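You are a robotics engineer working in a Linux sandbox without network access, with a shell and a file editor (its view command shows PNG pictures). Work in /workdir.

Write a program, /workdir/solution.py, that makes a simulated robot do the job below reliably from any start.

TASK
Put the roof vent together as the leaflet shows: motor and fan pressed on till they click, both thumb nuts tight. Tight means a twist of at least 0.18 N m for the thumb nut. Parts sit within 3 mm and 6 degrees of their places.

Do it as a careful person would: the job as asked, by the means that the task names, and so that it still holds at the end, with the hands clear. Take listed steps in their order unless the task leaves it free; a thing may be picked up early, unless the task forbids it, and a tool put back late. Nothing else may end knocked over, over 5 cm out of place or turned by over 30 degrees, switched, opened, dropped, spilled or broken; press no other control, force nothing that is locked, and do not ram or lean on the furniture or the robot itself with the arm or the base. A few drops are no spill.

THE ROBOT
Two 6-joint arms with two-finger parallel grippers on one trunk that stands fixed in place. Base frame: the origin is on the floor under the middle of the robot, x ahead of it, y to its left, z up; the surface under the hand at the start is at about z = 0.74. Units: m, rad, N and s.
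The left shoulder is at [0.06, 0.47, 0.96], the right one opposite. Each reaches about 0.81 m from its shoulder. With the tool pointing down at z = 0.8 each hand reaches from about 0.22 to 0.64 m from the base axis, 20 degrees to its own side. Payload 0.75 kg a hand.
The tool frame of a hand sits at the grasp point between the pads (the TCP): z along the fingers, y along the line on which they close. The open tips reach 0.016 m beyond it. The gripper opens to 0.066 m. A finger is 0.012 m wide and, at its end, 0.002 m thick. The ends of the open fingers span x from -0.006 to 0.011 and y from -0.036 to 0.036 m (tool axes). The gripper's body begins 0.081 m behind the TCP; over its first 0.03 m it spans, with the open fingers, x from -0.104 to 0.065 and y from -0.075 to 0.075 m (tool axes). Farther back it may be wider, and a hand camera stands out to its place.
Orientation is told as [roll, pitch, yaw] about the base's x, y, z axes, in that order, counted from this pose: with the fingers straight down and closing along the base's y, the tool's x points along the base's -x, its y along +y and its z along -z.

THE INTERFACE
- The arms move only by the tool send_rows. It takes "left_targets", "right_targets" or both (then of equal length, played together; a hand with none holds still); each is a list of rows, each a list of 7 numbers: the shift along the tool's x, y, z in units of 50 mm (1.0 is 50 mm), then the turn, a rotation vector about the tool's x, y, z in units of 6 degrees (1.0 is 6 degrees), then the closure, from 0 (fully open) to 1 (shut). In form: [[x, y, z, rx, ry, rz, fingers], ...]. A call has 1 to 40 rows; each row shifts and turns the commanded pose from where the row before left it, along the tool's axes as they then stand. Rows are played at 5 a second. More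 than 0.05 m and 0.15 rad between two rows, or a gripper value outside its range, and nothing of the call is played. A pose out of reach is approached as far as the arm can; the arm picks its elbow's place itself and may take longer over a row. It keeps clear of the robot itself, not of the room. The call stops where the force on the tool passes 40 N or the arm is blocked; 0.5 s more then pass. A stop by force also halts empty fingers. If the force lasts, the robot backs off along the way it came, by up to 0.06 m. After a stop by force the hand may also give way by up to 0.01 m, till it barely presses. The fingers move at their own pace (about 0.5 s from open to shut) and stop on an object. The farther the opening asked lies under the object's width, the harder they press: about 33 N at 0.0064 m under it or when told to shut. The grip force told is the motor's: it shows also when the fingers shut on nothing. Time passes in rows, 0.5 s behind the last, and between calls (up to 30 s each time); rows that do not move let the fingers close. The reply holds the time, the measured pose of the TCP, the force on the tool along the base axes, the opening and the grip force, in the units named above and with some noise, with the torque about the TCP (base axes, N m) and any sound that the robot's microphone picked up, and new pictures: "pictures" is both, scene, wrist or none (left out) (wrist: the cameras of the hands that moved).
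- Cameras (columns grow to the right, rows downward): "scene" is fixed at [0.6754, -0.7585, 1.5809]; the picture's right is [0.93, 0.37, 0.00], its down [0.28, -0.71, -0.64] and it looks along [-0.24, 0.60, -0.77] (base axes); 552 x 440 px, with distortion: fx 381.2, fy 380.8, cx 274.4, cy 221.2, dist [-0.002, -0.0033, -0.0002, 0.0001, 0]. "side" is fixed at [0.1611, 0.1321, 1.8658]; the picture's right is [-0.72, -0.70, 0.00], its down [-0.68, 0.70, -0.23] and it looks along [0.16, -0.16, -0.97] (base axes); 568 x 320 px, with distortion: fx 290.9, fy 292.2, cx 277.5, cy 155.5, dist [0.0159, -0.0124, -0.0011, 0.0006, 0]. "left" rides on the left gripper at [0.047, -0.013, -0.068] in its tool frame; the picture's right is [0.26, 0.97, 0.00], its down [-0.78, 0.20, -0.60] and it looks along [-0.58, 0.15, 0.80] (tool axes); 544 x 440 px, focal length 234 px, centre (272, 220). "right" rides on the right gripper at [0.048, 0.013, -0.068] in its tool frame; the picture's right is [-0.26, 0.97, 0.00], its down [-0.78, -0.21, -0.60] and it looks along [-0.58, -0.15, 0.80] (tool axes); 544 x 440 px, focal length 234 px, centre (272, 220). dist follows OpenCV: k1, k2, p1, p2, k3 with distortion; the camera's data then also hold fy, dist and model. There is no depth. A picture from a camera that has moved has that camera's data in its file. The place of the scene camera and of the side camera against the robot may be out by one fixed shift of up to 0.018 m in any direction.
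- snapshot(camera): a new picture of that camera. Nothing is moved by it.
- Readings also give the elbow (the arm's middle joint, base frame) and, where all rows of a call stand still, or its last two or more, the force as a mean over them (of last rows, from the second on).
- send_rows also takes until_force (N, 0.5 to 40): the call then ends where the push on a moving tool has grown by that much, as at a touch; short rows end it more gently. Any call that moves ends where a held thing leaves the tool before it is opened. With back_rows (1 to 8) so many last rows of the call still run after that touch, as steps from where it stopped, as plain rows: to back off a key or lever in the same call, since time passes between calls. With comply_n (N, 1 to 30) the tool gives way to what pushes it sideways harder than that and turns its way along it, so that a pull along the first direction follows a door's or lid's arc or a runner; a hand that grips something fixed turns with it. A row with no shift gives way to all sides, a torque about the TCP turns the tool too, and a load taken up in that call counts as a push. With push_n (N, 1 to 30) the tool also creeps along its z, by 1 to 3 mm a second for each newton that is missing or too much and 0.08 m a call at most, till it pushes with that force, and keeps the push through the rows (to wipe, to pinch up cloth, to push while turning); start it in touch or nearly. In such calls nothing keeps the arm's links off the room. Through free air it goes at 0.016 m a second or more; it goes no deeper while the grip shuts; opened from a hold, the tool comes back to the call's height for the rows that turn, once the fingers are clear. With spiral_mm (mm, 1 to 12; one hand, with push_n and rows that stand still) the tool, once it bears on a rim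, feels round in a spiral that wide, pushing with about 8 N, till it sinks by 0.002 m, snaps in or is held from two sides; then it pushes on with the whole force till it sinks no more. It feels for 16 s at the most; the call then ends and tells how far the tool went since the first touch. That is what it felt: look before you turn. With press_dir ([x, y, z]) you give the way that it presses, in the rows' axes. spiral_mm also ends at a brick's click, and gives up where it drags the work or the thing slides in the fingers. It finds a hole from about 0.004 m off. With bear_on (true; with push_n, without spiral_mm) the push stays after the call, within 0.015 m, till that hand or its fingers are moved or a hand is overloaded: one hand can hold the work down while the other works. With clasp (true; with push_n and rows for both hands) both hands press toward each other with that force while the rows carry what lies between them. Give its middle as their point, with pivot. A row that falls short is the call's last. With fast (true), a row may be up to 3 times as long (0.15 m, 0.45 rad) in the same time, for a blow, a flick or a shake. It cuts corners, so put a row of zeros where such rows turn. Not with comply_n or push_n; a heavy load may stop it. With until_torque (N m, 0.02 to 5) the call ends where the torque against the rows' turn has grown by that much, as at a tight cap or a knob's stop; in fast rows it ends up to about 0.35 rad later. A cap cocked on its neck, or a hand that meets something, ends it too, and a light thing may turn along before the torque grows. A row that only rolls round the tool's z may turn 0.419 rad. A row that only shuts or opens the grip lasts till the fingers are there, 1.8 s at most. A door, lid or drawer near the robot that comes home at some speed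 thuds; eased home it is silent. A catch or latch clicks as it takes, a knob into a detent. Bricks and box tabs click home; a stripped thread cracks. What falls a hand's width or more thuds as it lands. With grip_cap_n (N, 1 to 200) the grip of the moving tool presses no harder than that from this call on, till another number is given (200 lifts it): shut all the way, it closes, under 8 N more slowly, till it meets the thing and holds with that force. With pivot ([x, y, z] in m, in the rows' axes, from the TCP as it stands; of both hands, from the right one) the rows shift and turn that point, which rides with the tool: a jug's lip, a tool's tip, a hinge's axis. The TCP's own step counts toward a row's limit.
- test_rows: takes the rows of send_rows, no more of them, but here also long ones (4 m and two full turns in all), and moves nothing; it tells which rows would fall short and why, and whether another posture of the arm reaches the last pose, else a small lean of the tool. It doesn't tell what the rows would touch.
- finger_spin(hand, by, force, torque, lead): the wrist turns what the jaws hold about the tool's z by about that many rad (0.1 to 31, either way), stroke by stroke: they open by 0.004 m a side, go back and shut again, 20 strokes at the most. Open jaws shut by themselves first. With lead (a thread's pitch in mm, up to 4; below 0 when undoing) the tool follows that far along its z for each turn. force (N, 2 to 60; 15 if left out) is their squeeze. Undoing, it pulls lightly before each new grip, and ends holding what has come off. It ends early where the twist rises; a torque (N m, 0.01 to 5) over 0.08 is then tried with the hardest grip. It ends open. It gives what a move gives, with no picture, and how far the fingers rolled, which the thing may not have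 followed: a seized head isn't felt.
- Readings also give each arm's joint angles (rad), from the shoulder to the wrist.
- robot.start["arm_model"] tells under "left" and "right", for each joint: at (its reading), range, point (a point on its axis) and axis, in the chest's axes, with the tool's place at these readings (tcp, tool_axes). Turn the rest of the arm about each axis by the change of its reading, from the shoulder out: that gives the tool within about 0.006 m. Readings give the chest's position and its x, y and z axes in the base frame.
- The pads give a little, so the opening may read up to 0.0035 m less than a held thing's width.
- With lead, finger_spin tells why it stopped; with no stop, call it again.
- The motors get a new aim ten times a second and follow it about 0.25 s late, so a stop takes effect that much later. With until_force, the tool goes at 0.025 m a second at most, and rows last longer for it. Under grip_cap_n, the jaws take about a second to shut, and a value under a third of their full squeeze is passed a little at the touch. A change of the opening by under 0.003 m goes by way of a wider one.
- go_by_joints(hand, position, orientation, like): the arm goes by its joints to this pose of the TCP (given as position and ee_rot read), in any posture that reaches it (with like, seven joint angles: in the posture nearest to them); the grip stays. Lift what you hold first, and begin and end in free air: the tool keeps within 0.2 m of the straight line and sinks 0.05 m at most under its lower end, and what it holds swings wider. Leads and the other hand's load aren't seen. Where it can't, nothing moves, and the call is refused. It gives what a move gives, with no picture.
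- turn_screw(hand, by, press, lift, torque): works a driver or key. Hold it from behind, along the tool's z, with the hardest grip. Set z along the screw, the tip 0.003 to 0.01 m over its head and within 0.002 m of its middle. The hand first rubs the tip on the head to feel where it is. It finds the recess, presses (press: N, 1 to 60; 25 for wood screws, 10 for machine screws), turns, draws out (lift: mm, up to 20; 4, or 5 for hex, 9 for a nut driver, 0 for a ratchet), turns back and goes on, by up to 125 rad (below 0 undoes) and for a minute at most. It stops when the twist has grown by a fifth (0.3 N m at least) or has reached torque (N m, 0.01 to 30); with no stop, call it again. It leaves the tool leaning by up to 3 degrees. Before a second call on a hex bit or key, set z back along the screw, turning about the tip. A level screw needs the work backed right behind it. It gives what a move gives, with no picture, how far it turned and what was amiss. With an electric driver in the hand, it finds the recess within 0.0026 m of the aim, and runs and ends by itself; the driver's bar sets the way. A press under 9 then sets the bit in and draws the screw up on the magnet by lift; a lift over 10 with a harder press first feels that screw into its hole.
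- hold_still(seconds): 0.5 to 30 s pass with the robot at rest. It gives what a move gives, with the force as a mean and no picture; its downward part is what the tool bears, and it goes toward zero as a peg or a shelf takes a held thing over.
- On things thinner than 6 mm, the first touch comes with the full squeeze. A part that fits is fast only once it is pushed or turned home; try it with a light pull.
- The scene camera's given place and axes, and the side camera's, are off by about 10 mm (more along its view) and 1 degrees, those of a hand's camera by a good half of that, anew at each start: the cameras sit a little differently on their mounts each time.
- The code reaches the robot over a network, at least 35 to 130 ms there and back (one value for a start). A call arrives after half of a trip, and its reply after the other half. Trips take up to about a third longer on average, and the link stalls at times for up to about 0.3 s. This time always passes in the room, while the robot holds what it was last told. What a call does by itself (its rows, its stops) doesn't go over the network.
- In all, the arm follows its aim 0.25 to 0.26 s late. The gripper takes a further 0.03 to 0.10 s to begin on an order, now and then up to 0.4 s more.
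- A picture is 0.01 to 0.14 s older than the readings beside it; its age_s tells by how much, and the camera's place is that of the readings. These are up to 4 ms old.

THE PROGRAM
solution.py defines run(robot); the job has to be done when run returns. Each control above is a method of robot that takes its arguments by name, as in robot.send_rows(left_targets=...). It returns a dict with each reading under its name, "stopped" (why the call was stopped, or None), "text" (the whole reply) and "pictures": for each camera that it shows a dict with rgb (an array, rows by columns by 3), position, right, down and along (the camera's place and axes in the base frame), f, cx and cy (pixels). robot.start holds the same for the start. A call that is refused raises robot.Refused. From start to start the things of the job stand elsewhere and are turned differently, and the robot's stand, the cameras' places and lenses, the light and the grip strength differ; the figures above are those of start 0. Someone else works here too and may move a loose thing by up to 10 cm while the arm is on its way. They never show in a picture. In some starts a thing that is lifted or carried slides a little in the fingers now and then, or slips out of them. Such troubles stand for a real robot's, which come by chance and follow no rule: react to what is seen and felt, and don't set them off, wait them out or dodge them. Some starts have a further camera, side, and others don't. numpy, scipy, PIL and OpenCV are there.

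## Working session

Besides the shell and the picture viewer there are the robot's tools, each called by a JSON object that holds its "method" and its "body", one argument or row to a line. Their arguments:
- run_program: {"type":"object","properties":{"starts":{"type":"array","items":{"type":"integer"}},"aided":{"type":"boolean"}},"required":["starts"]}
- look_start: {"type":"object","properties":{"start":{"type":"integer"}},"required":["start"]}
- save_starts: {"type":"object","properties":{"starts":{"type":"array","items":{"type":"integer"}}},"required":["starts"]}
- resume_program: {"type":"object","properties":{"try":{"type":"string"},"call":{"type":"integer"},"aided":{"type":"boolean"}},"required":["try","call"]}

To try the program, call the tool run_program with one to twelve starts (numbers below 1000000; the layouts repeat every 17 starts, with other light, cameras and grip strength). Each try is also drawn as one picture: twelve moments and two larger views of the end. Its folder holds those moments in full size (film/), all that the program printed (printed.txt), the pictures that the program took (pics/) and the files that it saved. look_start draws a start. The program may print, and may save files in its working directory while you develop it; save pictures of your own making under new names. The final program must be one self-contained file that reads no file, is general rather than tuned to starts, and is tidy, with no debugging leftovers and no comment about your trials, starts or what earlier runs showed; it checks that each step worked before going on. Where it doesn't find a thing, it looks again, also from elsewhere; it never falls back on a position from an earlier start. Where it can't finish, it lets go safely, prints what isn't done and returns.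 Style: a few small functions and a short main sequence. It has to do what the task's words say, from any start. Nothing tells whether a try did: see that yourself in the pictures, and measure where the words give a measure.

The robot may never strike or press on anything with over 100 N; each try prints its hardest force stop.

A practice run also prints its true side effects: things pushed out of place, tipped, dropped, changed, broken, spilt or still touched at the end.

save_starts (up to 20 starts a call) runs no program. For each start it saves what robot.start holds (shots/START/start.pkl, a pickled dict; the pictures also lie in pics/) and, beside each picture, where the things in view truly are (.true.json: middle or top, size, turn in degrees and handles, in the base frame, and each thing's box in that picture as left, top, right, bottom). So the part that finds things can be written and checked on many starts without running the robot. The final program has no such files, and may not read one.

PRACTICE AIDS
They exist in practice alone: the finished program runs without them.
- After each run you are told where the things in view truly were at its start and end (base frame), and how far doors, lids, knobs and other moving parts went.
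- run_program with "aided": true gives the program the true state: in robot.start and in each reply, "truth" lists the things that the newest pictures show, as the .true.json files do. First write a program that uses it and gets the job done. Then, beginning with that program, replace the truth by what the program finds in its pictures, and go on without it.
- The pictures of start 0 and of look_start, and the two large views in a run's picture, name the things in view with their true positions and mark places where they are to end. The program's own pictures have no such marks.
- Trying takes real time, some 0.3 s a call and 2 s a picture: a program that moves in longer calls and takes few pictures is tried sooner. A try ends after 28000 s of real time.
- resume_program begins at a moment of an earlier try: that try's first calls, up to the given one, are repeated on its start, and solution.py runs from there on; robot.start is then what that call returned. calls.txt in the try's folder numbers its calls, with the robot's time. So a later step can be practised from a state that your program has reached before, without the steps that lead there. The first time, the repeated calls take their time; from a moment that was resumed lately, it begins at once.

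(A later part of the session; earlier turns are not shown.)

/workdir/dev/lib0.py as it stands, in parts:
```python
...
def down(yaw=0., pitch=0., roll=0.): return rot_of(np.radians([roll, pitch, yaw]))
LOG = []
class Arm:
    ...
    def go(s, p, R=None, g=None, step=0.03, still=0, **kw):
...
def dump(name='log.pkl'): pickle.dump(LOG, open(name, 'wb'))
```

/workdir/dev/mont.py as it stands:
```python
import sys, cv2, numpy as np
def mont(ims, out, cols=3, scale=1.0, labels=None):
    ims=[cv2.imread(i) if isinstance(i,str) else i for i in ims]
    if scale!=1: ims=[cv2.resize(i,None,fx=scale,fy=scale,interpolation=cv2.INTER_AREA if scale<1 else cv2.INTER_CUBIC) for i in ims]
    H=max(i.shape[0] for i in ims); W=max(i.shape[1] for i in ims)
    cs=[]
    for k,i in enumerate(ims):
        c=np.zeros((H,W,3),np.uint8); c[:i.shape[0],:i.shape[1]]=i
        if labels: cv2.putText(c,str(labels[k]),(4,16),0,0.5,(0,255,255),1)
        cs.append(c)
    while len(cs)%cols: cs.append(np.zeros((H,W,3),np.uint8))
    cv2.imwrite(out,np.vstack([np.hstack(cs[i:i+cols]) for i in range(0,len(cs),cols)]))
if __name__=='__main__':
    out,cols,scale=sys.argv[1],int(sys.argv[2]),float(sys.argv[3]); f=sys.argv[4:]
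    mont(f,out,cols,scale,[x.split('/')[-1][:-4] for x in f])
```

View /workdir/view/m.png

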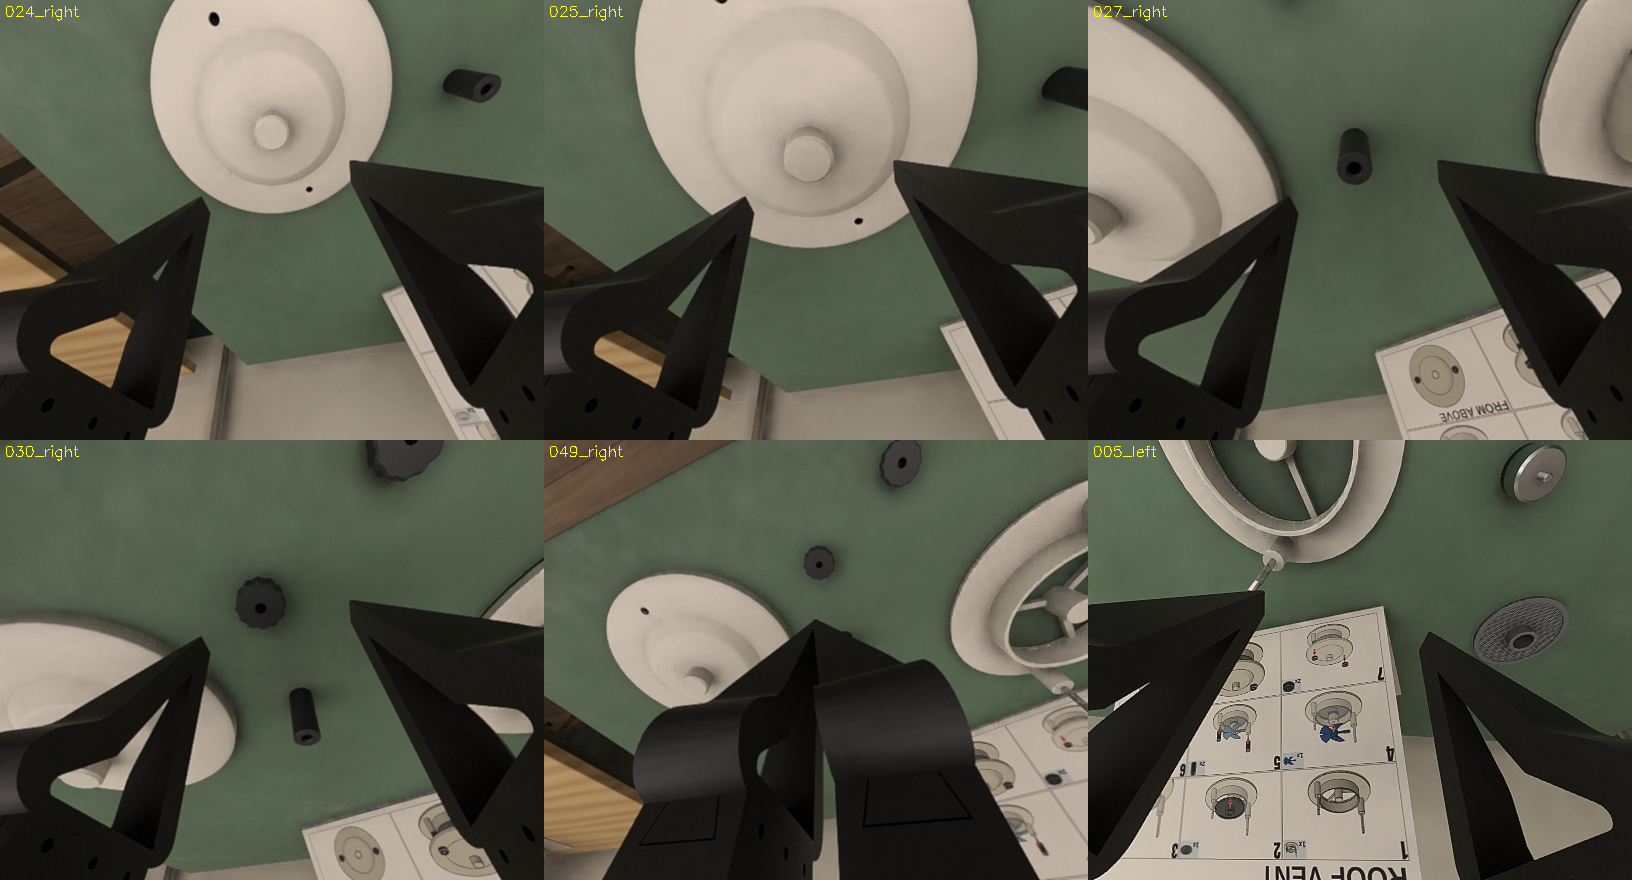

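```bash
cd /workdir; cat > dev/e2.py <<'EOF'
def run(robot):
    L, Rr = Arm(robot, 'left'), Arm(robot, 'right')
    LOG.append(dict(side=None, r=robot.start))
    W = dict(pictures='wrist', still=3)
    def at(arm, obj, yaw, pitch, back, up):
        d = np.array([np.cos(np.radians(yaw)), np.sin(np.radians(yaw)), 0])
        arm.go(np.array([obj[0], obj[1], 0.74 + up]) - back * d, down(yaw, pitch), **W)
    Rr.go([0.30, -0.40, 1.05], down(0))
    B = [0.517, 0.182]
    at(L, B, 0, 0, -0.03, 0.25)
    at(L, B, 0, 0, -0.03, 0.16)
    at(L, B, -90, 0, -0.04, 0.16)
    at(L, B, -90, 0, -0.02, 0.10)
    at(L, B, -90, 0, -0.02, 0.16)
    at(L, B, -90, -25, 0.06, 0.16)
    at(L, B, -90, -45, 0.10, 0.14)
    at(L, B, -60, -25, 0.06, 0.16)
    at(L, B, -30, -25, 0.06, 0.16)
    at(L, B, 0, -25, 0.08, 0.17)
    M = [0.489, 0.365]
    at(L, M, 0, 0, 0, 0.17)
    at(L, M, 0, 0, -0.01, 0.07)
    at(L, M, 0, -30, 0.02, 0.07)
    at(L, M, 0, -30, 0.02, 0.12)
    F = [0.369, 0.368]
    at(L, F, 0, 0, -0.01, 0.12)
    at(L, F, 0, 0, -0.01, 0.06)
    at(L, F, 0, -30, 0.03, 0.06)
    at(L, F, 0, -30, 0.03, 0.14)
    S = [0.612, 0.391]
    at(L, S, 0, 0, 0.0, 0.12)
    at(L, S, 0, 0, 0.0, 0.06)
    at(L, S, 0, -30, 0.03, 0.08)
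    L.go([0.45, 0.35, 0.98], down(0))
    # leaflet
    L.go([0.55, 0.2, 1.0], down(0, -35), **W)
    L.go([0.62, 0.2, 0.96], down(0, -35), **W)
    L.go([0.35, 0.4, 1.0], down(0))
    D = [0.537, -0.092]
    at(Rr, D, 30, -10, 0.05, 0.22)
    at(Rr, D, 30, -30, 0.1, 0.12)
    at(Rr, D, 30, -30, 0.1, 0.2)
    S = [0.358, -0.268]
    at(Rr, S, 0, 0, 0.0, 0.2)
    at(Rr, S, 0, 0, 0.0, 0.06)
    at(Rr, S, 0, -30, 0.01, 0.06)
    at(Rr, S, 0, 0, 0.0, 0.12)
    N = [0.326, -0.027]
    at(Rr, N, 0, 0, 0.0, 0.12)
    at(Rr, N, 0, 0, 0.0, 0.04)
    at(Rr, N, 30, -30, 0.015, 0.045)
    at(Rr, N, 30, 0, 0.0, 0.15)
    dump()
EOF
cat dev/lib0.py dev/e2.py > solution.py
```

```text
(no output)
```

{"method": "run_program", "body": {
  "starts": [12],
  "aided": true
}}

```text
start 12: the program ran to its end; ended at 83 s after 37 calls; force stops 0; side effects: none; picture: runs/003_start12/film.png
truly, at the start (base frame, m): vent base middle [0.517, 0.182, 0.794], turned -178.0 degrees; fly screen middle [0.612, 0.391, 0.749], turned -90.0 degrees; vent dome middle [0.537, -0.092, 0.765], turned -167.0 degrees; spacer middle [0.376, 0.106, 0.76], turned -18.0 degrees; spacer middle [0.358, -0.268, 0.76], turned -129.0 degrees; fan motor middle [0.489, 0.365, 0.76], turned -39.0 degrees; fan middle [0.369, 0.368, 0.753], turned -93.0 degrees; thumb nut middle [0.312, 0.043, 0.747], turned -90.0 degrees; thumb nut middle [0.326, -0.027, 0.747], turned -94.0 degrees
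truly, at the end (base frame, m): vent base middle [0.517, 0.182, 0.794], turned -178.0 degrees; fly screen middle [0.612, 0.391, 0.749], turned -90.0 degrees; vent dome middle [0.537, -0.092, 0.765], turned -167.0 degrees; spacer middle [0.376, 0.106, 0.76], turned -18.0 degrees; spacer middle [0.358, -0.268, 0.76], turned -129.0 degrees; fan motor middle [0.489, 0.365, 0.76], turned -39.0 degrees; fan middle [0.369, 0.368, 0.753], turned -93.0 degrees; thumb nut middle [0.312, 0.043, 0.747], turned -90.0 degrees; thumb nut middle [0.326, -0.027, 0.747], turned -94.0 degrees
eg [-0.34  0.29  0.12] F [-6.4  0.4 -0.8] w 0.066 None
left cmd [0.612 0.391 0.8  ] got [0.6099 0.3941 0.8082] err mm [-2.1  3.1  8.2] rot deg [-0.29 -0.17  0.11] F [-0.5  0.7  1.8] w 0.066 None
left cmd [0.582 0.391 0.82 ] got [0.5747 0.3988 0.814 ] err mm [-7.3  7.8 -6. ] rot deg [0.1  1.41 0.17] F [ 5.2 -0.2 -0.7] w 0.066 None
left cmd [0.45 0.35 0.98] got [0.4421 0.3586 0.973 ] err mm [-7.9  8.6 -7. ] rot deg [ 0.12  1.09 -0.12] F [ 1.2  1.2 -2.5] w 0.066 None
left cmd [0.55 0.2  1.  ] got [0.5414 0.2071 1.0011] err mm [-8.6  7.1  1.1] rot deg [ 0.33  0.34 -0.06] F [-3.3  3.3 -0.3] w 0.066 None
left cmd [0.62 0.2  0.96] got [0.6122 0.2071 0.9613] err mm [-7.8  7.1  1.3] rot deg [-0.    0.34  0.11] F [-4.5  2.8 -1.5] w 0.066 None
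left cmd [0.35 0.4  1.  ] got [0.3457 0.4047 1.0065] err mm [-4.3  4.7  6.5] rot deg [-0.17 -0.23  0.17] F [ 2.6 -0.9  0.9] w 0.066 None
right cmd [ 0.4937 -0.117   0.96  ] got [ 0.4934 -0.1171  0.9584] err mm [-0.3 -0.1 -1.6] rot deg [ 0.07  0.34 -0.4 ] F [-5.5 -5.3 -1.8] w 0.066 None
right cmd [ 0.4504 -0.142   0.86  ] got [ 0.4477 -0.143   0.8545] err mm [-2.7 -1.  -5.5] rot deg [-0.3   0.53 -0.09] F [ 2.7  3.  -1.6] w 0.066 None
right cmd [ 0.4504 -0.142   0.94  ] got [ 0.4476 -0.1429  0.9296] err mm [ -2.8  -0.9 -10.4] rot deg [-0.59  1.02 -0.21] F [ 0.1  0.7 -3.2] w 0.066 None
right cmd [ 0.358 -0.268  0.94 ] got [ 0.3578 -0.2658  0.9381] err mm [-0.2  2.2 -1.9] rot deg [0.23 0.12 0.4 ] F [ 2.9  2.2 -0.5] w 0.066 None
right cmd [ 0.358 -0.268  0.8  ] got [ 0.3579 -0.2658  0.8038] err mm [-0.1  2.2  3.8] rot deg [ 0.69 -0.52 -0.11] F [1.6 1.  0.6] w 0.066 None
right cmd [ 0.348 -0.268  0.8  ] got [ 0.3504 -0.267   0.7998] err mm [ 2.4  1.  -0.2] rot deg [ 0.4   0.2  -0.17] F [ 1.6  2.2 -1.7] w 0.066 None
right cmd [ 0.358 -0.268  0.86 ] got [ 0.3557 -0.2663  0.8619] err mm [-2.3  1.7  1.9] rot deg [0.29 0.23 0.17] F [-3.4 -1.9 -0.2] w 0.066 None
right cmd [ 0.326 -0.027  0.86 ] got [ 0.3272 -0.0275  0.8608] err mm [ 1.2 -0.5  0.8] rot deg [-0.11  0.11  0.23] F [-2.6 -5.2  0.3] w 0.066 None
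right cmd [ 0.326 -0.027  0.78 ] got [ 0.3289 -0.0243  0.7868] err mm [2.9 2.7 6.8] rot deg [ 0.4  -0.17  0.12] F [ 0.9 -0.4  1.4] w 0.066 None
right cmd [ 0.313  -0.0345  0.785 ] got [ 0.3162 -0.0366  0.7794] err mm [ 3.2 -2.1 -5.6] rot deg [-0.82  0.23 -0.37] F [ 1.4  4.7 -2.4] w 0.066 None
right cmd [ 0.326 -0.027  0.89 ] got [ 0.3227 -0.0258  0.8905] err mm [-3.3  1.2  0.5] rot deg [-0.29 -0.3   0.19] F [-3.5 -5.1 -0.4] w 0.066 None
```

```bash
cd /workdir; grep -E "^(left|right) cmd" runs/003_start12/printed.txt | head -14 | cut -c1-150; P=runs/003_start12/pics; ls $P/*.png | tr '\n' ' ' | sed "s#$P/##g"; F=($(ls $P/*_left.png | tail -n +2)); python3 dev/mont.py view/m.png 3 1 ${F[@]:0:9};  python3 dev/mont.py view/m2.png 3 1 ${F[@]:11:2} ${F[@]:15:2} ${F[@]:19:2}
```

```text
right cmd [ 0.3  -0.4   1.05] got [ 0.3036 -0.4001  1.0497] err mm [ 3.6 -0.1 -0.3] rot deg [ 0.63  0.11 -0.12] F [2.8 1.5 2.2] w 0.066 None
left cmd [0.547 0.182 0.99 ] got [0.5422 0.1901 0.9907] err mm [-4.8  8.1  0.7] rot deg [ 0.29  0.57 -0.17] F [-3.8  2.5 -0.8] w 0.066 None
left cmd [0.547 0.182 0.9  ] got [0.5431 0.1888 0.8916] err mm [-3.9  6.8 -8.4] rot deg [ 0.69  1.2  -0.12] F [ 7.4 -4.4 -0.2] w 0.066 None
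left cmd [0.517 0.142 0.9  ] got [0.5122 0.1506 0.8913] err mm [-4.8  8.6 -8.7] rot deg [1.03 0.92 0.63] F [ 5.  -3.3 -0.2] w 0.066 None
left cmd [0.517 0.162 0.84 ] got [0.509  0.1677 0.8323] err mm [-8.   5.7 -7.7] rot deg [0.92 0.69 0.11] F [ 5.4 -5.1 -0.7] w 0.066 None
left cmd [0.517 0.162 0.9  ] got [0.5071 0.1683 0.8882] err mm [ -9.9   6.3 -11.8] rot deg [1.32 1.32 0.  ] F [ 0.8 -0.4 -2.3] w 0.066 None
left cmd [0.517 0.242 0.9  ] got [0.5118 0.2464 0.8944] err mm [-5.2  4.4 -5.6] rot deg [0.36 0.94 0.19] F [ 5.8 -1.2 -1.5] w 0.066 None
left cmd [0.517 0.282 0.88 ] got [0.514  0.2857 0.8877] err mm [-3.   3.7  7.7] rot deg [ 0.08 -0.41  0.11] F [-0.1 -0.2  2.3] w 0.066 None
left cmd [0.487 0.234 0.9  ] got [0.4819 0.2422 0.8982] err mm [-5.1  8.2 -1.8] rot deg [ 0.28  0.7  -0.09] F [ 3.6 -1.6 -0.6] w 0.066 None
left cmd [0.465 0.212 0.9  ] got [0.4609 0.2196 0.8964] err mm [-4.1  7.6 -3.6] rot deg [ 0.42  0.31 -0.1 ] F [ 4.9 -2.4 -0.8] w 0.066 None
left cmd [0.437 0.182 0.91 ] got [0.4301 0.1911 0.9134] err mm [-6.9  9.1  3.4] rot deg [ 0.52 -0.21 -0.27] F [-2.   3.  -0.3] w 0.066 None
left cmd [0.489 0.365 0.91 ] got [0.4809 0.3684 0.9148] err mm [-8.1  3.4  4.8] rot deg [-0.29  0.11  0.29] F [-4.2  1.3 -0.1] w 0.066 None
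left cmd [0.499 0.365 0.81 ] got [0.4962 0.3675 0.817 ] err mm [-2.8  2.5  7. ] rot deg [-0.4  -0.4   0.17] F [ 0.2 -1.   1.4] w 0.066 None
left cmd [0.469 0.365 0.81 ] got [0.4644 0.3715 0.8088] err mm [-4.6  6.5 -1.2] rot deg [0.2  0.38 0.29] F [ 4.5 -1.4 -1.9] w 0.066 None
000_left.png 000_right.png 000_scene.png 000_side.png 002_left.png 003_left.png 005_left.png 006_left.png 008_left.png 009_left.png 010_left.png 012_left.png 013_left.png 014_left.png 016_left.png 017_left.png 018_left.png 020_left.png 021_left.png 022_left.png 024_left.png 025_left.png 026_left.png 028_left.png 029_left.png 032_left.png 033_left.png 036_right.png 037_right.png 039_right.png 040_right.png 041_right.png 043_right.png 044_right.png 045_right.png 047_right.png 048_right.png 049_right.png 
```

View /workdir/view/m.png

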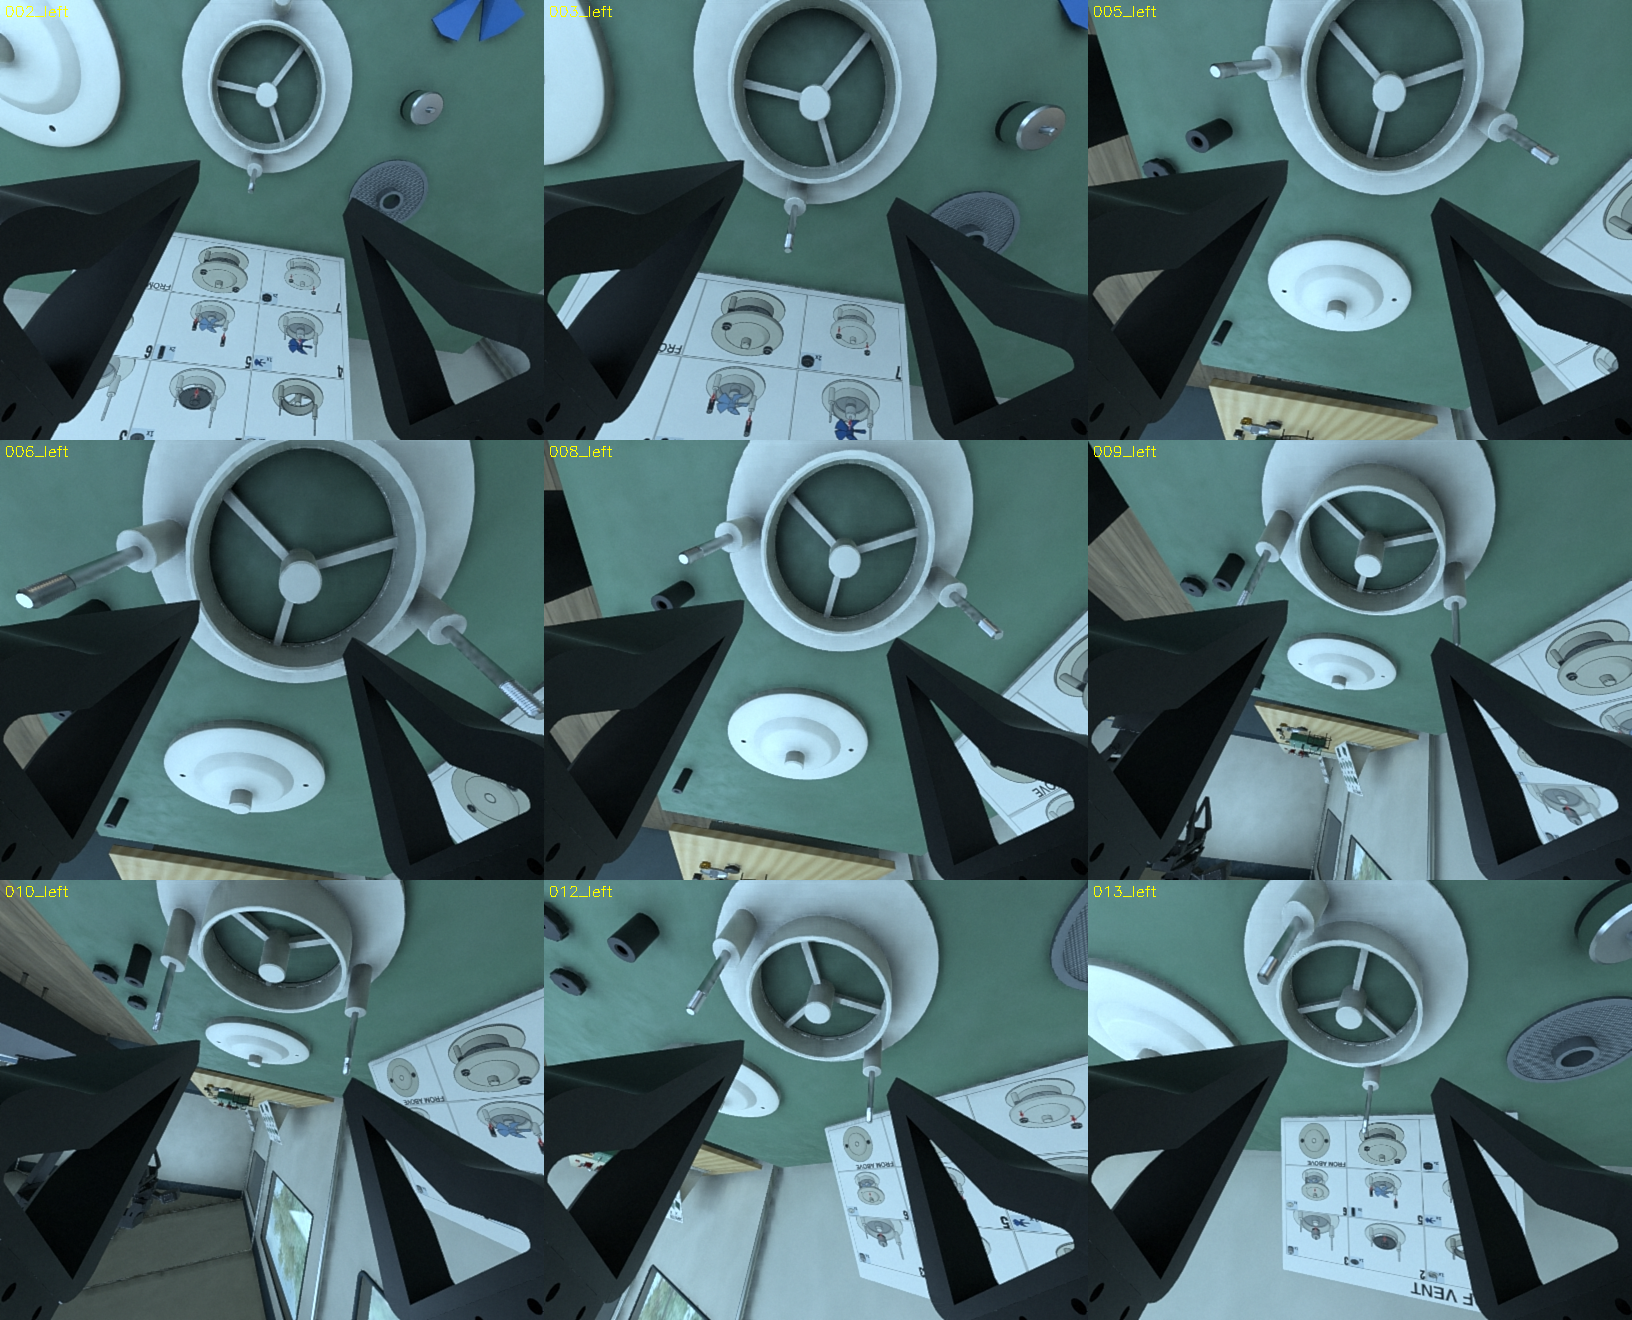

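View /workdir/view/m2.png

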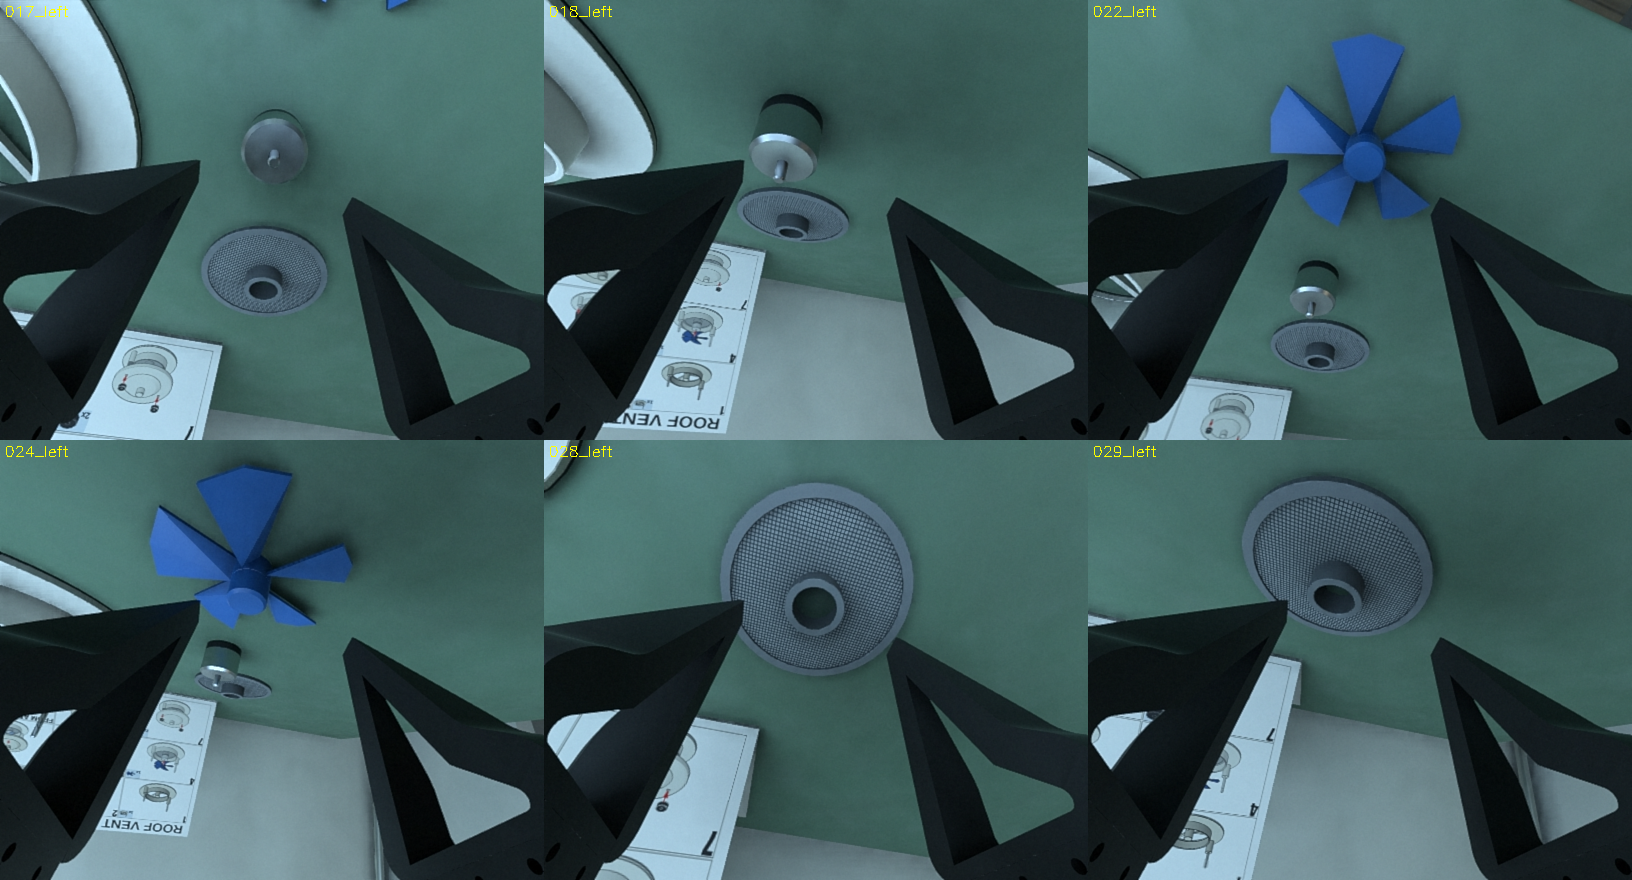

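```bash
cd /workdir; cat > dev/fit0.py <<'EOF'
import numpy as np, cv2, pickle
from scipy.spatial.transform import Rotation as Rot
from scipy.ndimage import map_coordinates
from scipy.optimize import least_squares
def cam_T(p):
    R=np.array([p['right'],p['down'],p['along']]).T
    U,_,V=np.linalg.svd(R); T=np.eye(4); T[:3,:3]=U@V; T[:3,3]=p['position']; return T
def se3(v):
    T=np.eye(4); T[:3,:3]=Rot.from_rotvec(v[3:6]).as_matrix(); T[:3,3]=v[:3]; return T
def planar(x,y,yaw=0,z=0.74): return se3(np.array([x,y,z,0,0,yaw]))
inv=np.linalg.inv
def proj(T,P,f=233.9,c=(272,220)):
    Q=P@T[:3,:3].T+T[:3,3]
    return Q[:,:2]/Q[:,2:]*f+np.array(c)-0.5
def circle(cx,cy,r,z,n=90):
    a=np.linspace(0,2*np.pi,n,endpoint=False)
    return np.c_[cx+r*np.cos(a),cy+r*np.sin(a),np.full(n,z)], np.c_[-np.sin(a),np.cos(a),0*a]
def sides(cx,cy,r,z0,z1,C,n=10):
    d=np.array([C[0]-cx,C[1]-cy]); D=np.hypot(*d); a0=np.arctan2(d[1],d[0]); b=np.arccos(min(r/D,1))
    z=np.linspace(z0,z1,n+2)[1:-1]
    P=np.vstack([np.c_[np.full(n,cx+r*np.cos(a)),np.full(n,cy+r*np.sin(a)),z] for a in (a0-b,a0+b)])
    return P,np.tile([0,0,1.],(2*n,1))
def hidden(P,C,tubes,eps=2e-4):
    out=np.zeros(len(P),bool); D=C-P
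    for cx,cy,ri,ro,z0,z1 in tubes:
        with np.errstate(all='ignore'):
            ta,tb=(z0+eps-P[:,2])/D[:,2],(z1-eps-P[:,2])/D[:,2]
        t0,t1=np.clip(np.minimum(ta,tb),0,1),np.clip(np.maximum(ta,tb),0,1)
        q=P[:,:2]-[cx,cy]; d=D[:,:2]
        tm=np.clip(-(q*d).sum(1)/((d*d).sum(1)+1e-12),t0,t1)
        rad=lambda t: np.linalg.norm(q+d*t[:,None],axis=1)
        out|=(t1>t0)&(rad(tm)<ro-eps)&(np.maximum(rad(t0),rad(t1))>ri+eps)
    return out
def search(img,uv,nrm,w):
    s=np.arange(-w-1,w+1.01,0.5)
    X=uv[:,None,:]+s[None,:,None]*nrm[:,None,:]
    pr=np.stack([map_coordinates(img[...,c],[X[...,1],X[...,0]],order=1,mode='nearest') for c in range(3)],-1)
    g=np.linalg.norm(pr[:,2:]-pr[:,:-2],axis=2); s=s[1:-1]
    pk=(g[:,1:-1]>=g[:,:-2])&(g[:,1:-1]>g[:,2:])
    sc=np.sqrt(g[:,1:-1])*pk*np.exp(-0.5*(s[1:-1]/(0.7*w))**2)
    k=sc.argmax(1)+1; i=np.arange(len(uv))
    a,b,c=g[i,k-1],g[i,k],g[i,k+1]
    off=s[k]+0.25*(a-c)/np.minimum(a-2*b+c,-1e-6)
    return off,b*(sc.max(1)>0)
def finger_mask(imgs):
    m=np.max([cv2.GaussianBlur(i,(0,0),1).min(2) for i in imgs],0)<62
    return cv2.dilate(m.astype(np.uint8),np.ones((9,9)))>0
def overlay(rgb,uv,scale=2,col=(0,0,255),im=None):
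    if im is None: im=cv2.resize(rgb[...,::-1].copy(),None,fx=scale,fy=scale,interpolation=cv2.INTER_CUBIC)
    for u,v in (uv+0.5)*scale-0.5:
        if abs(u)<5e3 and abs(v)<5e3: cv2.circle(im,(int(round(u*16)),int(round(v*16))),12,col,-1,cv2.LINE_AA,4)
    return im
EOF
cat > dev/t1.py <<'EOF'
from fit0 import *
from mont import mont
L=pickle.load(open('../runs/003_start12/log.pkl','rb'))
V=[l['r']['pictures']['left'] for l in L[2:12]]
G=dict(Rf=.099,zf=.005,Ro=.062,Ri=.058,zr=.03,rp=.01,zp=.035,d=.08,rq=.008,zq=.04,rs=.003,zs=.109)
def model(G,C):
    g=type('g',(),G); parts=[circle(0,0,g.Rf,g.zf,120),circle(0,0,g.Ro,g.zr,100),circle(0,0,g.Ri,g.zr,100),circle(0,0,g.rp,g.zp,30)]
    for s in (-1,1): parts+=[circle(s*g.d,0,g.rq,g.zq,24),sides(s*g.d,0,g.rq,g.zf,g.zq,C,8),sides(s*g.d,0,g.rs,g.zq,g.zs,C,20),circle(s*g.d,0,g.rs,g.zs,8)]
    return np.vstack([p[0] for p in parts]),np.vstack([p[1] for p in parts])
ims=[]
for p in [V[i] for i in (0,3,4,6)]:
    T=inv(cam_T(p))@planar(.517,.182,np.radians(-178))
    P,_=model(G,inv(T)[:3,3]); ims.append(overlay(p['rgb'],proj(T,P),1.5))
mont(ims,'../view/m.png',2)
EOF
cd dev; python3 t1.py
```

```text
(no output)
```

View /workdir/view/m.png

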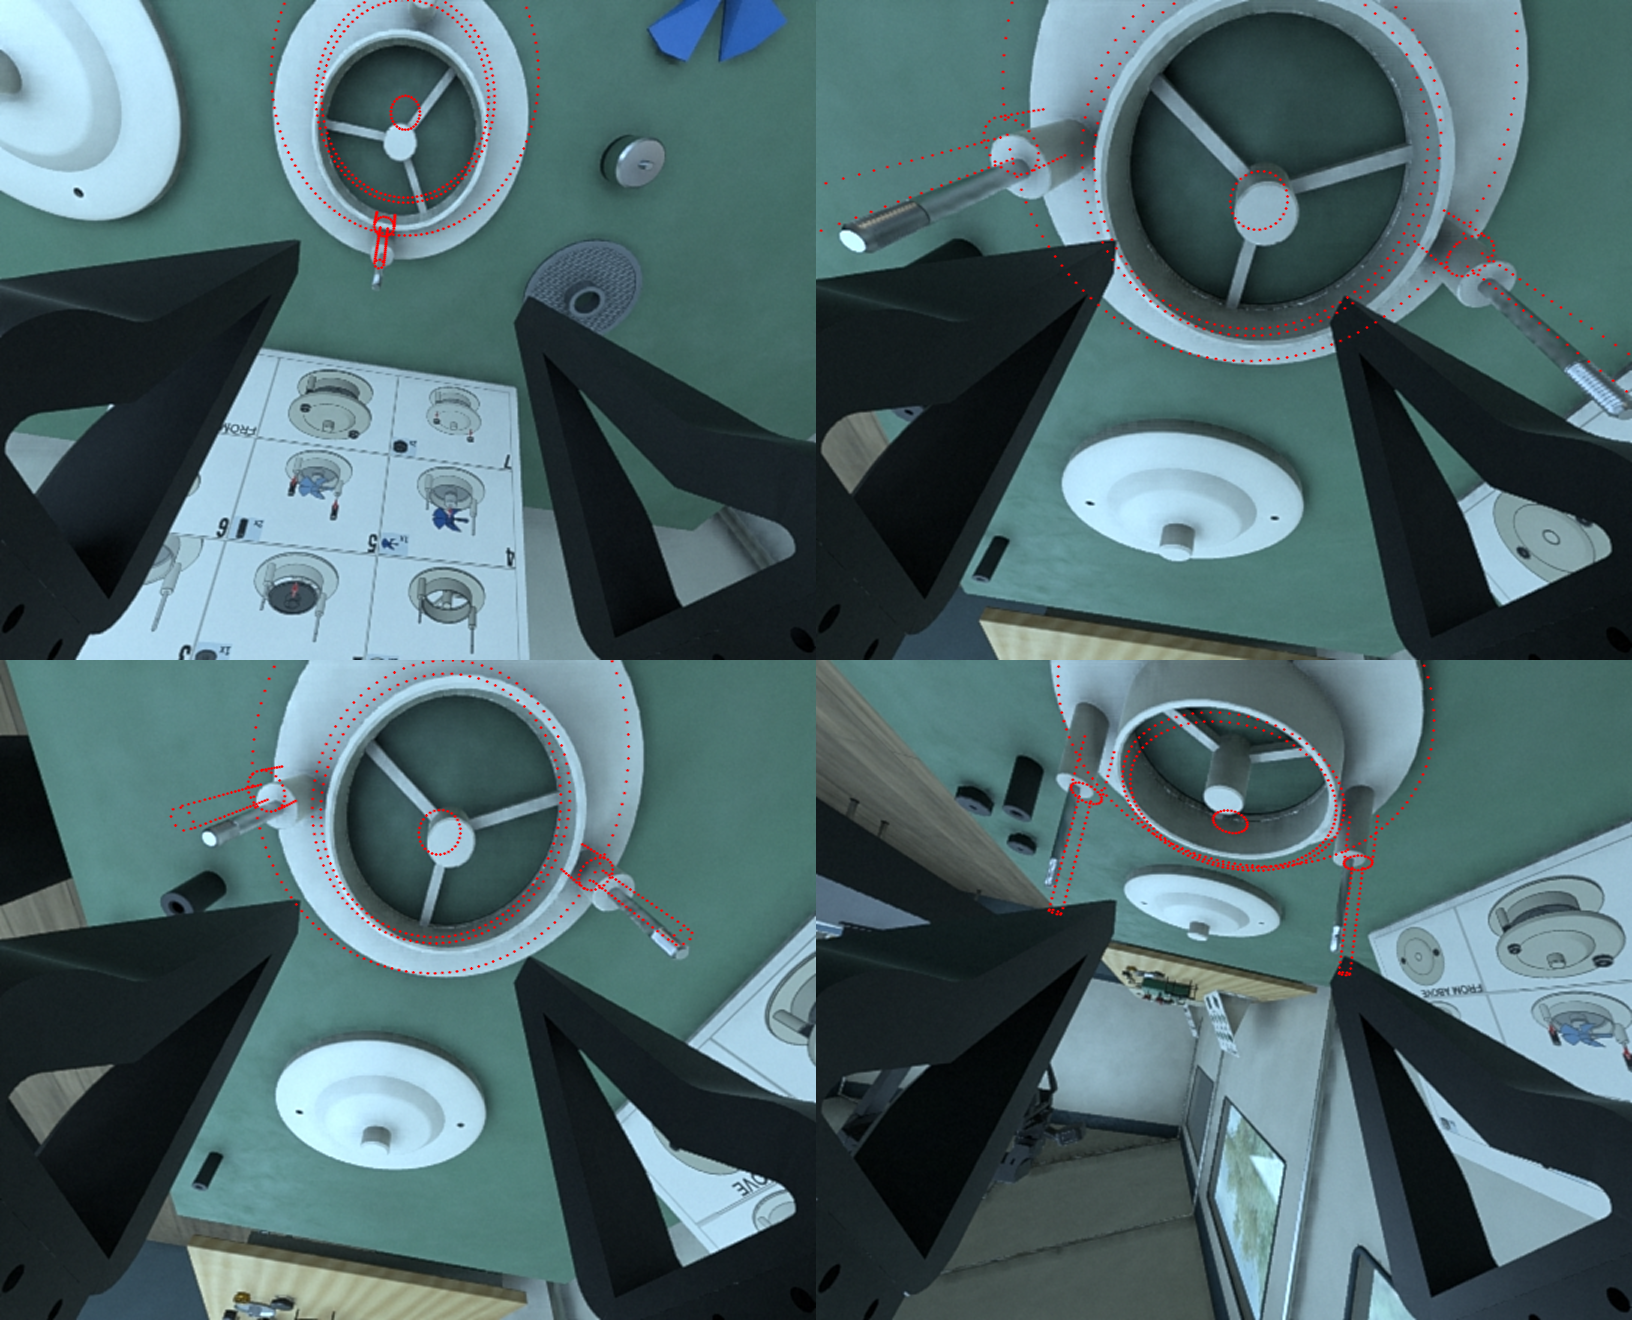

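```bash
cd /workdir/dev; cat > t1.py <<'EOF'
from fit0 import *
from mont import mont
L=pickle.load(open('../runs/003_start12/log.pkl','rb'))
V=[l['r']['pictures']['left'] for l in L[2:11]]
N=None
pts=[[(266,95),N,N,(254,170),(251,190)],[(271,103),N,N,(250,207),(243,249)],
[(301,94),(180,63),(128,71),(414,128),(466,159)],[(300,142),(137,111),(24,160),(447,188),N],
[(301,122),(186,98),(139,118),(409,155),(454,194)],[(280,125),(179,112),N,(366,162),N],
[(271,93),(172,84),(157,148),(356,132),(346,193)],[(275,133),(180,72),(146,131),(328,191),(325,240)],[(261,138),(209,34),(178,98),(283,205),(277,258)]]
G=dict(Rf=.099,zf=.005,Ro=.062,Ri=.058,zr=.035,rp=.01,zp=.035,d=.08,rq=.008,zq=.04,rs=.003,zs=.109,f=233.9)
T0=[inv(cam_T(p))@planar(.517,.182,np.radians(-178)) for p in V]
def kp(g): return np.array([[0,0,g['zp']],[g['d'],0,g['zq']],[g['d'],0,g['zs']],[-g['d'],0,g['zq']],[-g['d'],0,g['zs']]])
def r0(x):
    g=dict(G,zp=x[0],d=x[1],zq=x[2]); r=[]
    for i,pp in enumerate(pts):
        uv=proj(se3(x[3:9])@se3(x[15+6*i:21+6*i])@T0[i]@se3(x[9:15]),kp(g))
        r+=[uv[k]-q for k,q in enumerate(pp) if q]
    return np.r_[np.ravel(r),x[3:15]/np.tile([.01]*3+[.05]*3,2),x[15:]/np.tile([.003]*3+[.015]*3,9)]
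x=least_squares(r0,np.r_[.035,.08,.04,np.zeros(66)]).x; print(x[:15].round(4))
G.update(zp=x[0],d=x[1],zq=x[2]); T=[se3(x[3:9])@se3(x[15+6*i:21+6*i])@T0[i]@se3(x[9:15]) for i in range(9)]
def model(G,C):
    g=type('g',(),G); parts=[circle(0,0,g.Rf,g.zf,120),circle(0,0,g.Ro,g.zr,100),circle(0,0,g.Ri,g.zr,100),circle(0,0,g.rp,g.zp,30)]
    for s in (-1,1): parts+=[circle(s*g.d,0,g.rq,g.zq,24),sides(s*g.d,0,g.rq,g.zf+.01,g.zq,C,8),sides(s*g.d,0,g.rs,g.zq,g.zs,C,20),circle(s*g.d,0,g.rs,g.zs,8)]
    return np.vstack([p[0] for p in parts]),np.vstack([p[1] for p in parts])
def tubes(G):
    g=type('g',(),G); return [(0,0,g.Ri,g.Ro,0,g.zr),(0,0,-1,g.rp,0,g.zp)]+[t for s in (-1,1) for t in [(s*g.d,0,-1,g.rq,0,g.zq),(s*g.d,0,-1,g.rs,0,g.zs)]]
fm=finger_mask([l['r']['pictures']['left']['rgb'] for l in L[2:25] if 'left' in l['r']['pictures']])
keys=['zf','Ro','Ri','zr','rp','zp','d','rq','zq','rs']
for it,w in enumerate([10,8,6,5,4,3,3,2,2,2]):
    obs=[]
    for p,t in zip(V,T):
        C=inv(t)[:3,3]; P,D=model(G,C); uv=proj(t,P,G['f']); tg=proj(t,P+D*1e-4,G['f'])-uv; n=np.c_[-tg[:,1],tg[:,0]]/np.linalg.norm(tg,axis=1)[:,None]
        ok=~hidden(P,C,tubes(G))&(uv>6).all(1)&(uv<[538,434]).all(1); ok[ok]=~fm[uv[ok,1].astype(int),uv[ok,0].astype(int)]
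        off,s=search(cv2.GaussianBlur(p['rgb'].astype(np.float32),(0,0),0.7),uv,n,w); ok&=s>8
        obs.append((ok,uv+off[:,None]*n,n,C))
    if it==7: keys=keys+['zs']
    def res(x):
        g=dict(G,**dict(zip(keys,x[54:]))); r=[]
        for i,(ok,q,n,C) in enumerate(obs):
            r.append(((proj(T[i]@se3(x[6*i:6*i+6]),model(g,C)[0],g['f'])-q)*n).sum(1)[ok])
        return np.concatenate(r)
    s=least_squares(res,np.r_[np.zeros(54),[G[k] for k in keys]],loss='cauchy',f_scale=max(w/5,.4),x_scale=np.r_[np.tile([1e-3]*3+[1e-2]*3,9),[1e-3 if k!='f' else 1 for k in keys]],max_nfev=15)
    T=[T[i]@se3(s.x[6*i:6*i+6]) for i in range(9)]; G.update(zip(keys,s.x[54:]))
    print(w,np.median(abs(s.fun)).round(2),{k:round(G[k]*1e3,2) for k in keys})
for p,t in zip(V,T):
    true=planar(.517,.182,np.radians(-178))@inv(t); rd=cam_T(p)
    print(((true[:3,3]-rd[:3,3])*1e3).round(1),np.degrees(Rot.from_matrix(true[:3,:3]@rd[:3,:3].T).as_rotvec()).round(2))
ims=[]
for i in (0,3,4,6):
    C=inv(T[i])[:3,3];P,_=model(G,C); ims.append(overlay(V[i]['rgb'][:300],proj(T[i],P[~hidden(P,C,tubes(G))]),1.5))
mont(ims,'../view/m.png',2); pickle.dump((G,T),open('t1.pkl','wb'))
EOF
python3 t1.py
```

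```text
[ 0.0364  0.0803  0.0511  0.001   0.0076 -0.0015  0.0019  0.0108 -0.0333
 -0.0036 -0.0008 -0.0099 -0.0213  0.0445 -0.0332]
10 0.45 {'zf': np.float64(8.41), 'Ro': np.float64(62.22), 'Ri': np.float64(59.45), 'zr': np.float64(35.11), 'rp': np.float64(11.85), 'zp': np.float64(35.59), 'd': np.float64(81.39), 'rq': np.float64(9.21), 'zq': np.float64(50.69), 'rs': np.float64(2.63)}
8 0.4 {'zf': np.float64(8.31), 'Ro': np.float64(61.53), 'Ri': np.float64(59.37), 'zr': np.float64(35.06), 'rp': np.float64(11.84), 'zp': np.float64(35.61), 'd': np.float64(81.21), 'rq': np.float64(9.28), 'zq': np.float64(50.73), 'rs': np.float64(2.61)}
6 0.24 {'zf': np.float64(8.29), 'Ro': np.float64(59.64), 'Ri': np.float64(59.25), 'zr': np.float64(35.6), 'rp': np.float64(11.83), 'zp': np.float64(35.7), 'd': np.float64(81.16), 'rq': np.float64(9.3), 'zq': np.float64(50.87), 'rs': np.float64(2.7)}
5 0.14 {'zf': np.float64(8.51), 'Ro': np.float64(59.26), 'Ri': np.float64(59.27), 'zr': np.float64(35.97), 'rp': np.float64(11.85), 'zp': np.float64(35.78), 'd': np.float64(81.23), 'rq': np.float64(9.32), 'zq': np.float64(50.98), 'rs': np.float64(2.78)}
4 0.13 {'zf': np.float64(8.81), 'Ro': np.float64(59.28), 'Ri': np.float64(59.28), 'zr': np.float64(36.22), 'rp': np.float64(11.85), 'zp': np.float64(36.03), 'd': np.float64(81.25), 'rq': np.float64(9.34), 'zq': np.float64(51.24), 'rs': np.float64(2.84)}
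3 0.12 {'zf': np.float64(8.8), 'Ro': np.float64(59.28), 'Ri': np.float64(59.28), 'zr': np.float64(36.22), 'rp': np.float64(11.86), 'zp': np.float64(36.03), 'd': np.float64(81.24), 'rq': np.float64(9.34), 'zq': np.float64(51.24), 'rs': np.float64(2.89)}
3 0.12 {'zf': np.float64(8.83), 'Ro': np.float64(59.28), 'Ri': np.float64(59.28), 'zr': np.float64(36.24), 'rp': np.float64(11.86), 'zp': np.float64(36.05), 'd': np.float64(81.24), 'rq': np.float64(9.34), 'zq': np.float64(51.27), 'rs': np.float64(2.89)}
2 0.12 {'zf': np.float64(793.89), 'Ro': np.float64(59.27), 'Ri': np.float64(59.27), 'zr': np.float64(821.32), 'rp': np.float64(11.86), 'zp': np.float64(821.12), 'd': np.float64(81.24), 'rq': np.float64(9.35), 'zq': np.float64(836.33), 'rs': np.float64(2.91), 'zs': np.float64(894.11)}
2 0.12 {'zf': np.float64(2467.71), 'Ro': np.float64(59.27), 'Ri': np.float64(59.27), 'zr': np.float64(2495.13), 'rp': np.float64(11.86), 'zp': np.float64(2494.94), 'd': np.float64(81.24), 'rq': np.float64(9.35), 'zq': np.float64(2510.15), 'rs': np.float64(2.91), 'zs': np.float64(2567.9)}
2 0.12 {'zf': np.float64(2865.82), 'Ro': np.float64(59.27), 'Ri': np.float64(59.27), 'zr': np.float64(2893.25), 'rp': np.float64(11.86), 'zp': np.float64(2893.05), 'd': np.float64(81.24), 'rq': np.float64(9.35), 'zq': np.float64(2908.26), 'rs': np.float64(2.91), 'zs': np.float64(2966.0)}
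[-1.0000e+00  7.9000e+00  2.8618e+03] [-1.57  3.62 -1.83]
[1.0000e+00 4.1000e+00 2.8665e+03] [-1.96  3.24 -0.54]
[6.0000e-01 9.3000e+00 2.8629e+03] [-1.5   2.53 -0.43]
[5.0000e-01 8.7000e+00 2.8631e+03] [-1.57  2.49  0.2 ]
[1.0000e+00 9.3000e+00 2.8627e+03] [-1.59  2.58 -0.2 ]
[2.2000e+00 7.9000e+00 2.8625e+03] [-2.24  1.34  0.03]
[   4.6    7.7 2862.6] [-2.64  0.09  0.48]
[3.0000e-01 6.8000e+00 2.8623e+03] [-1.76  1.89  0.38]
[-7.0000e-01  5.9000e+00  2.8626e+03] [-1.    2.6   1.18]
```

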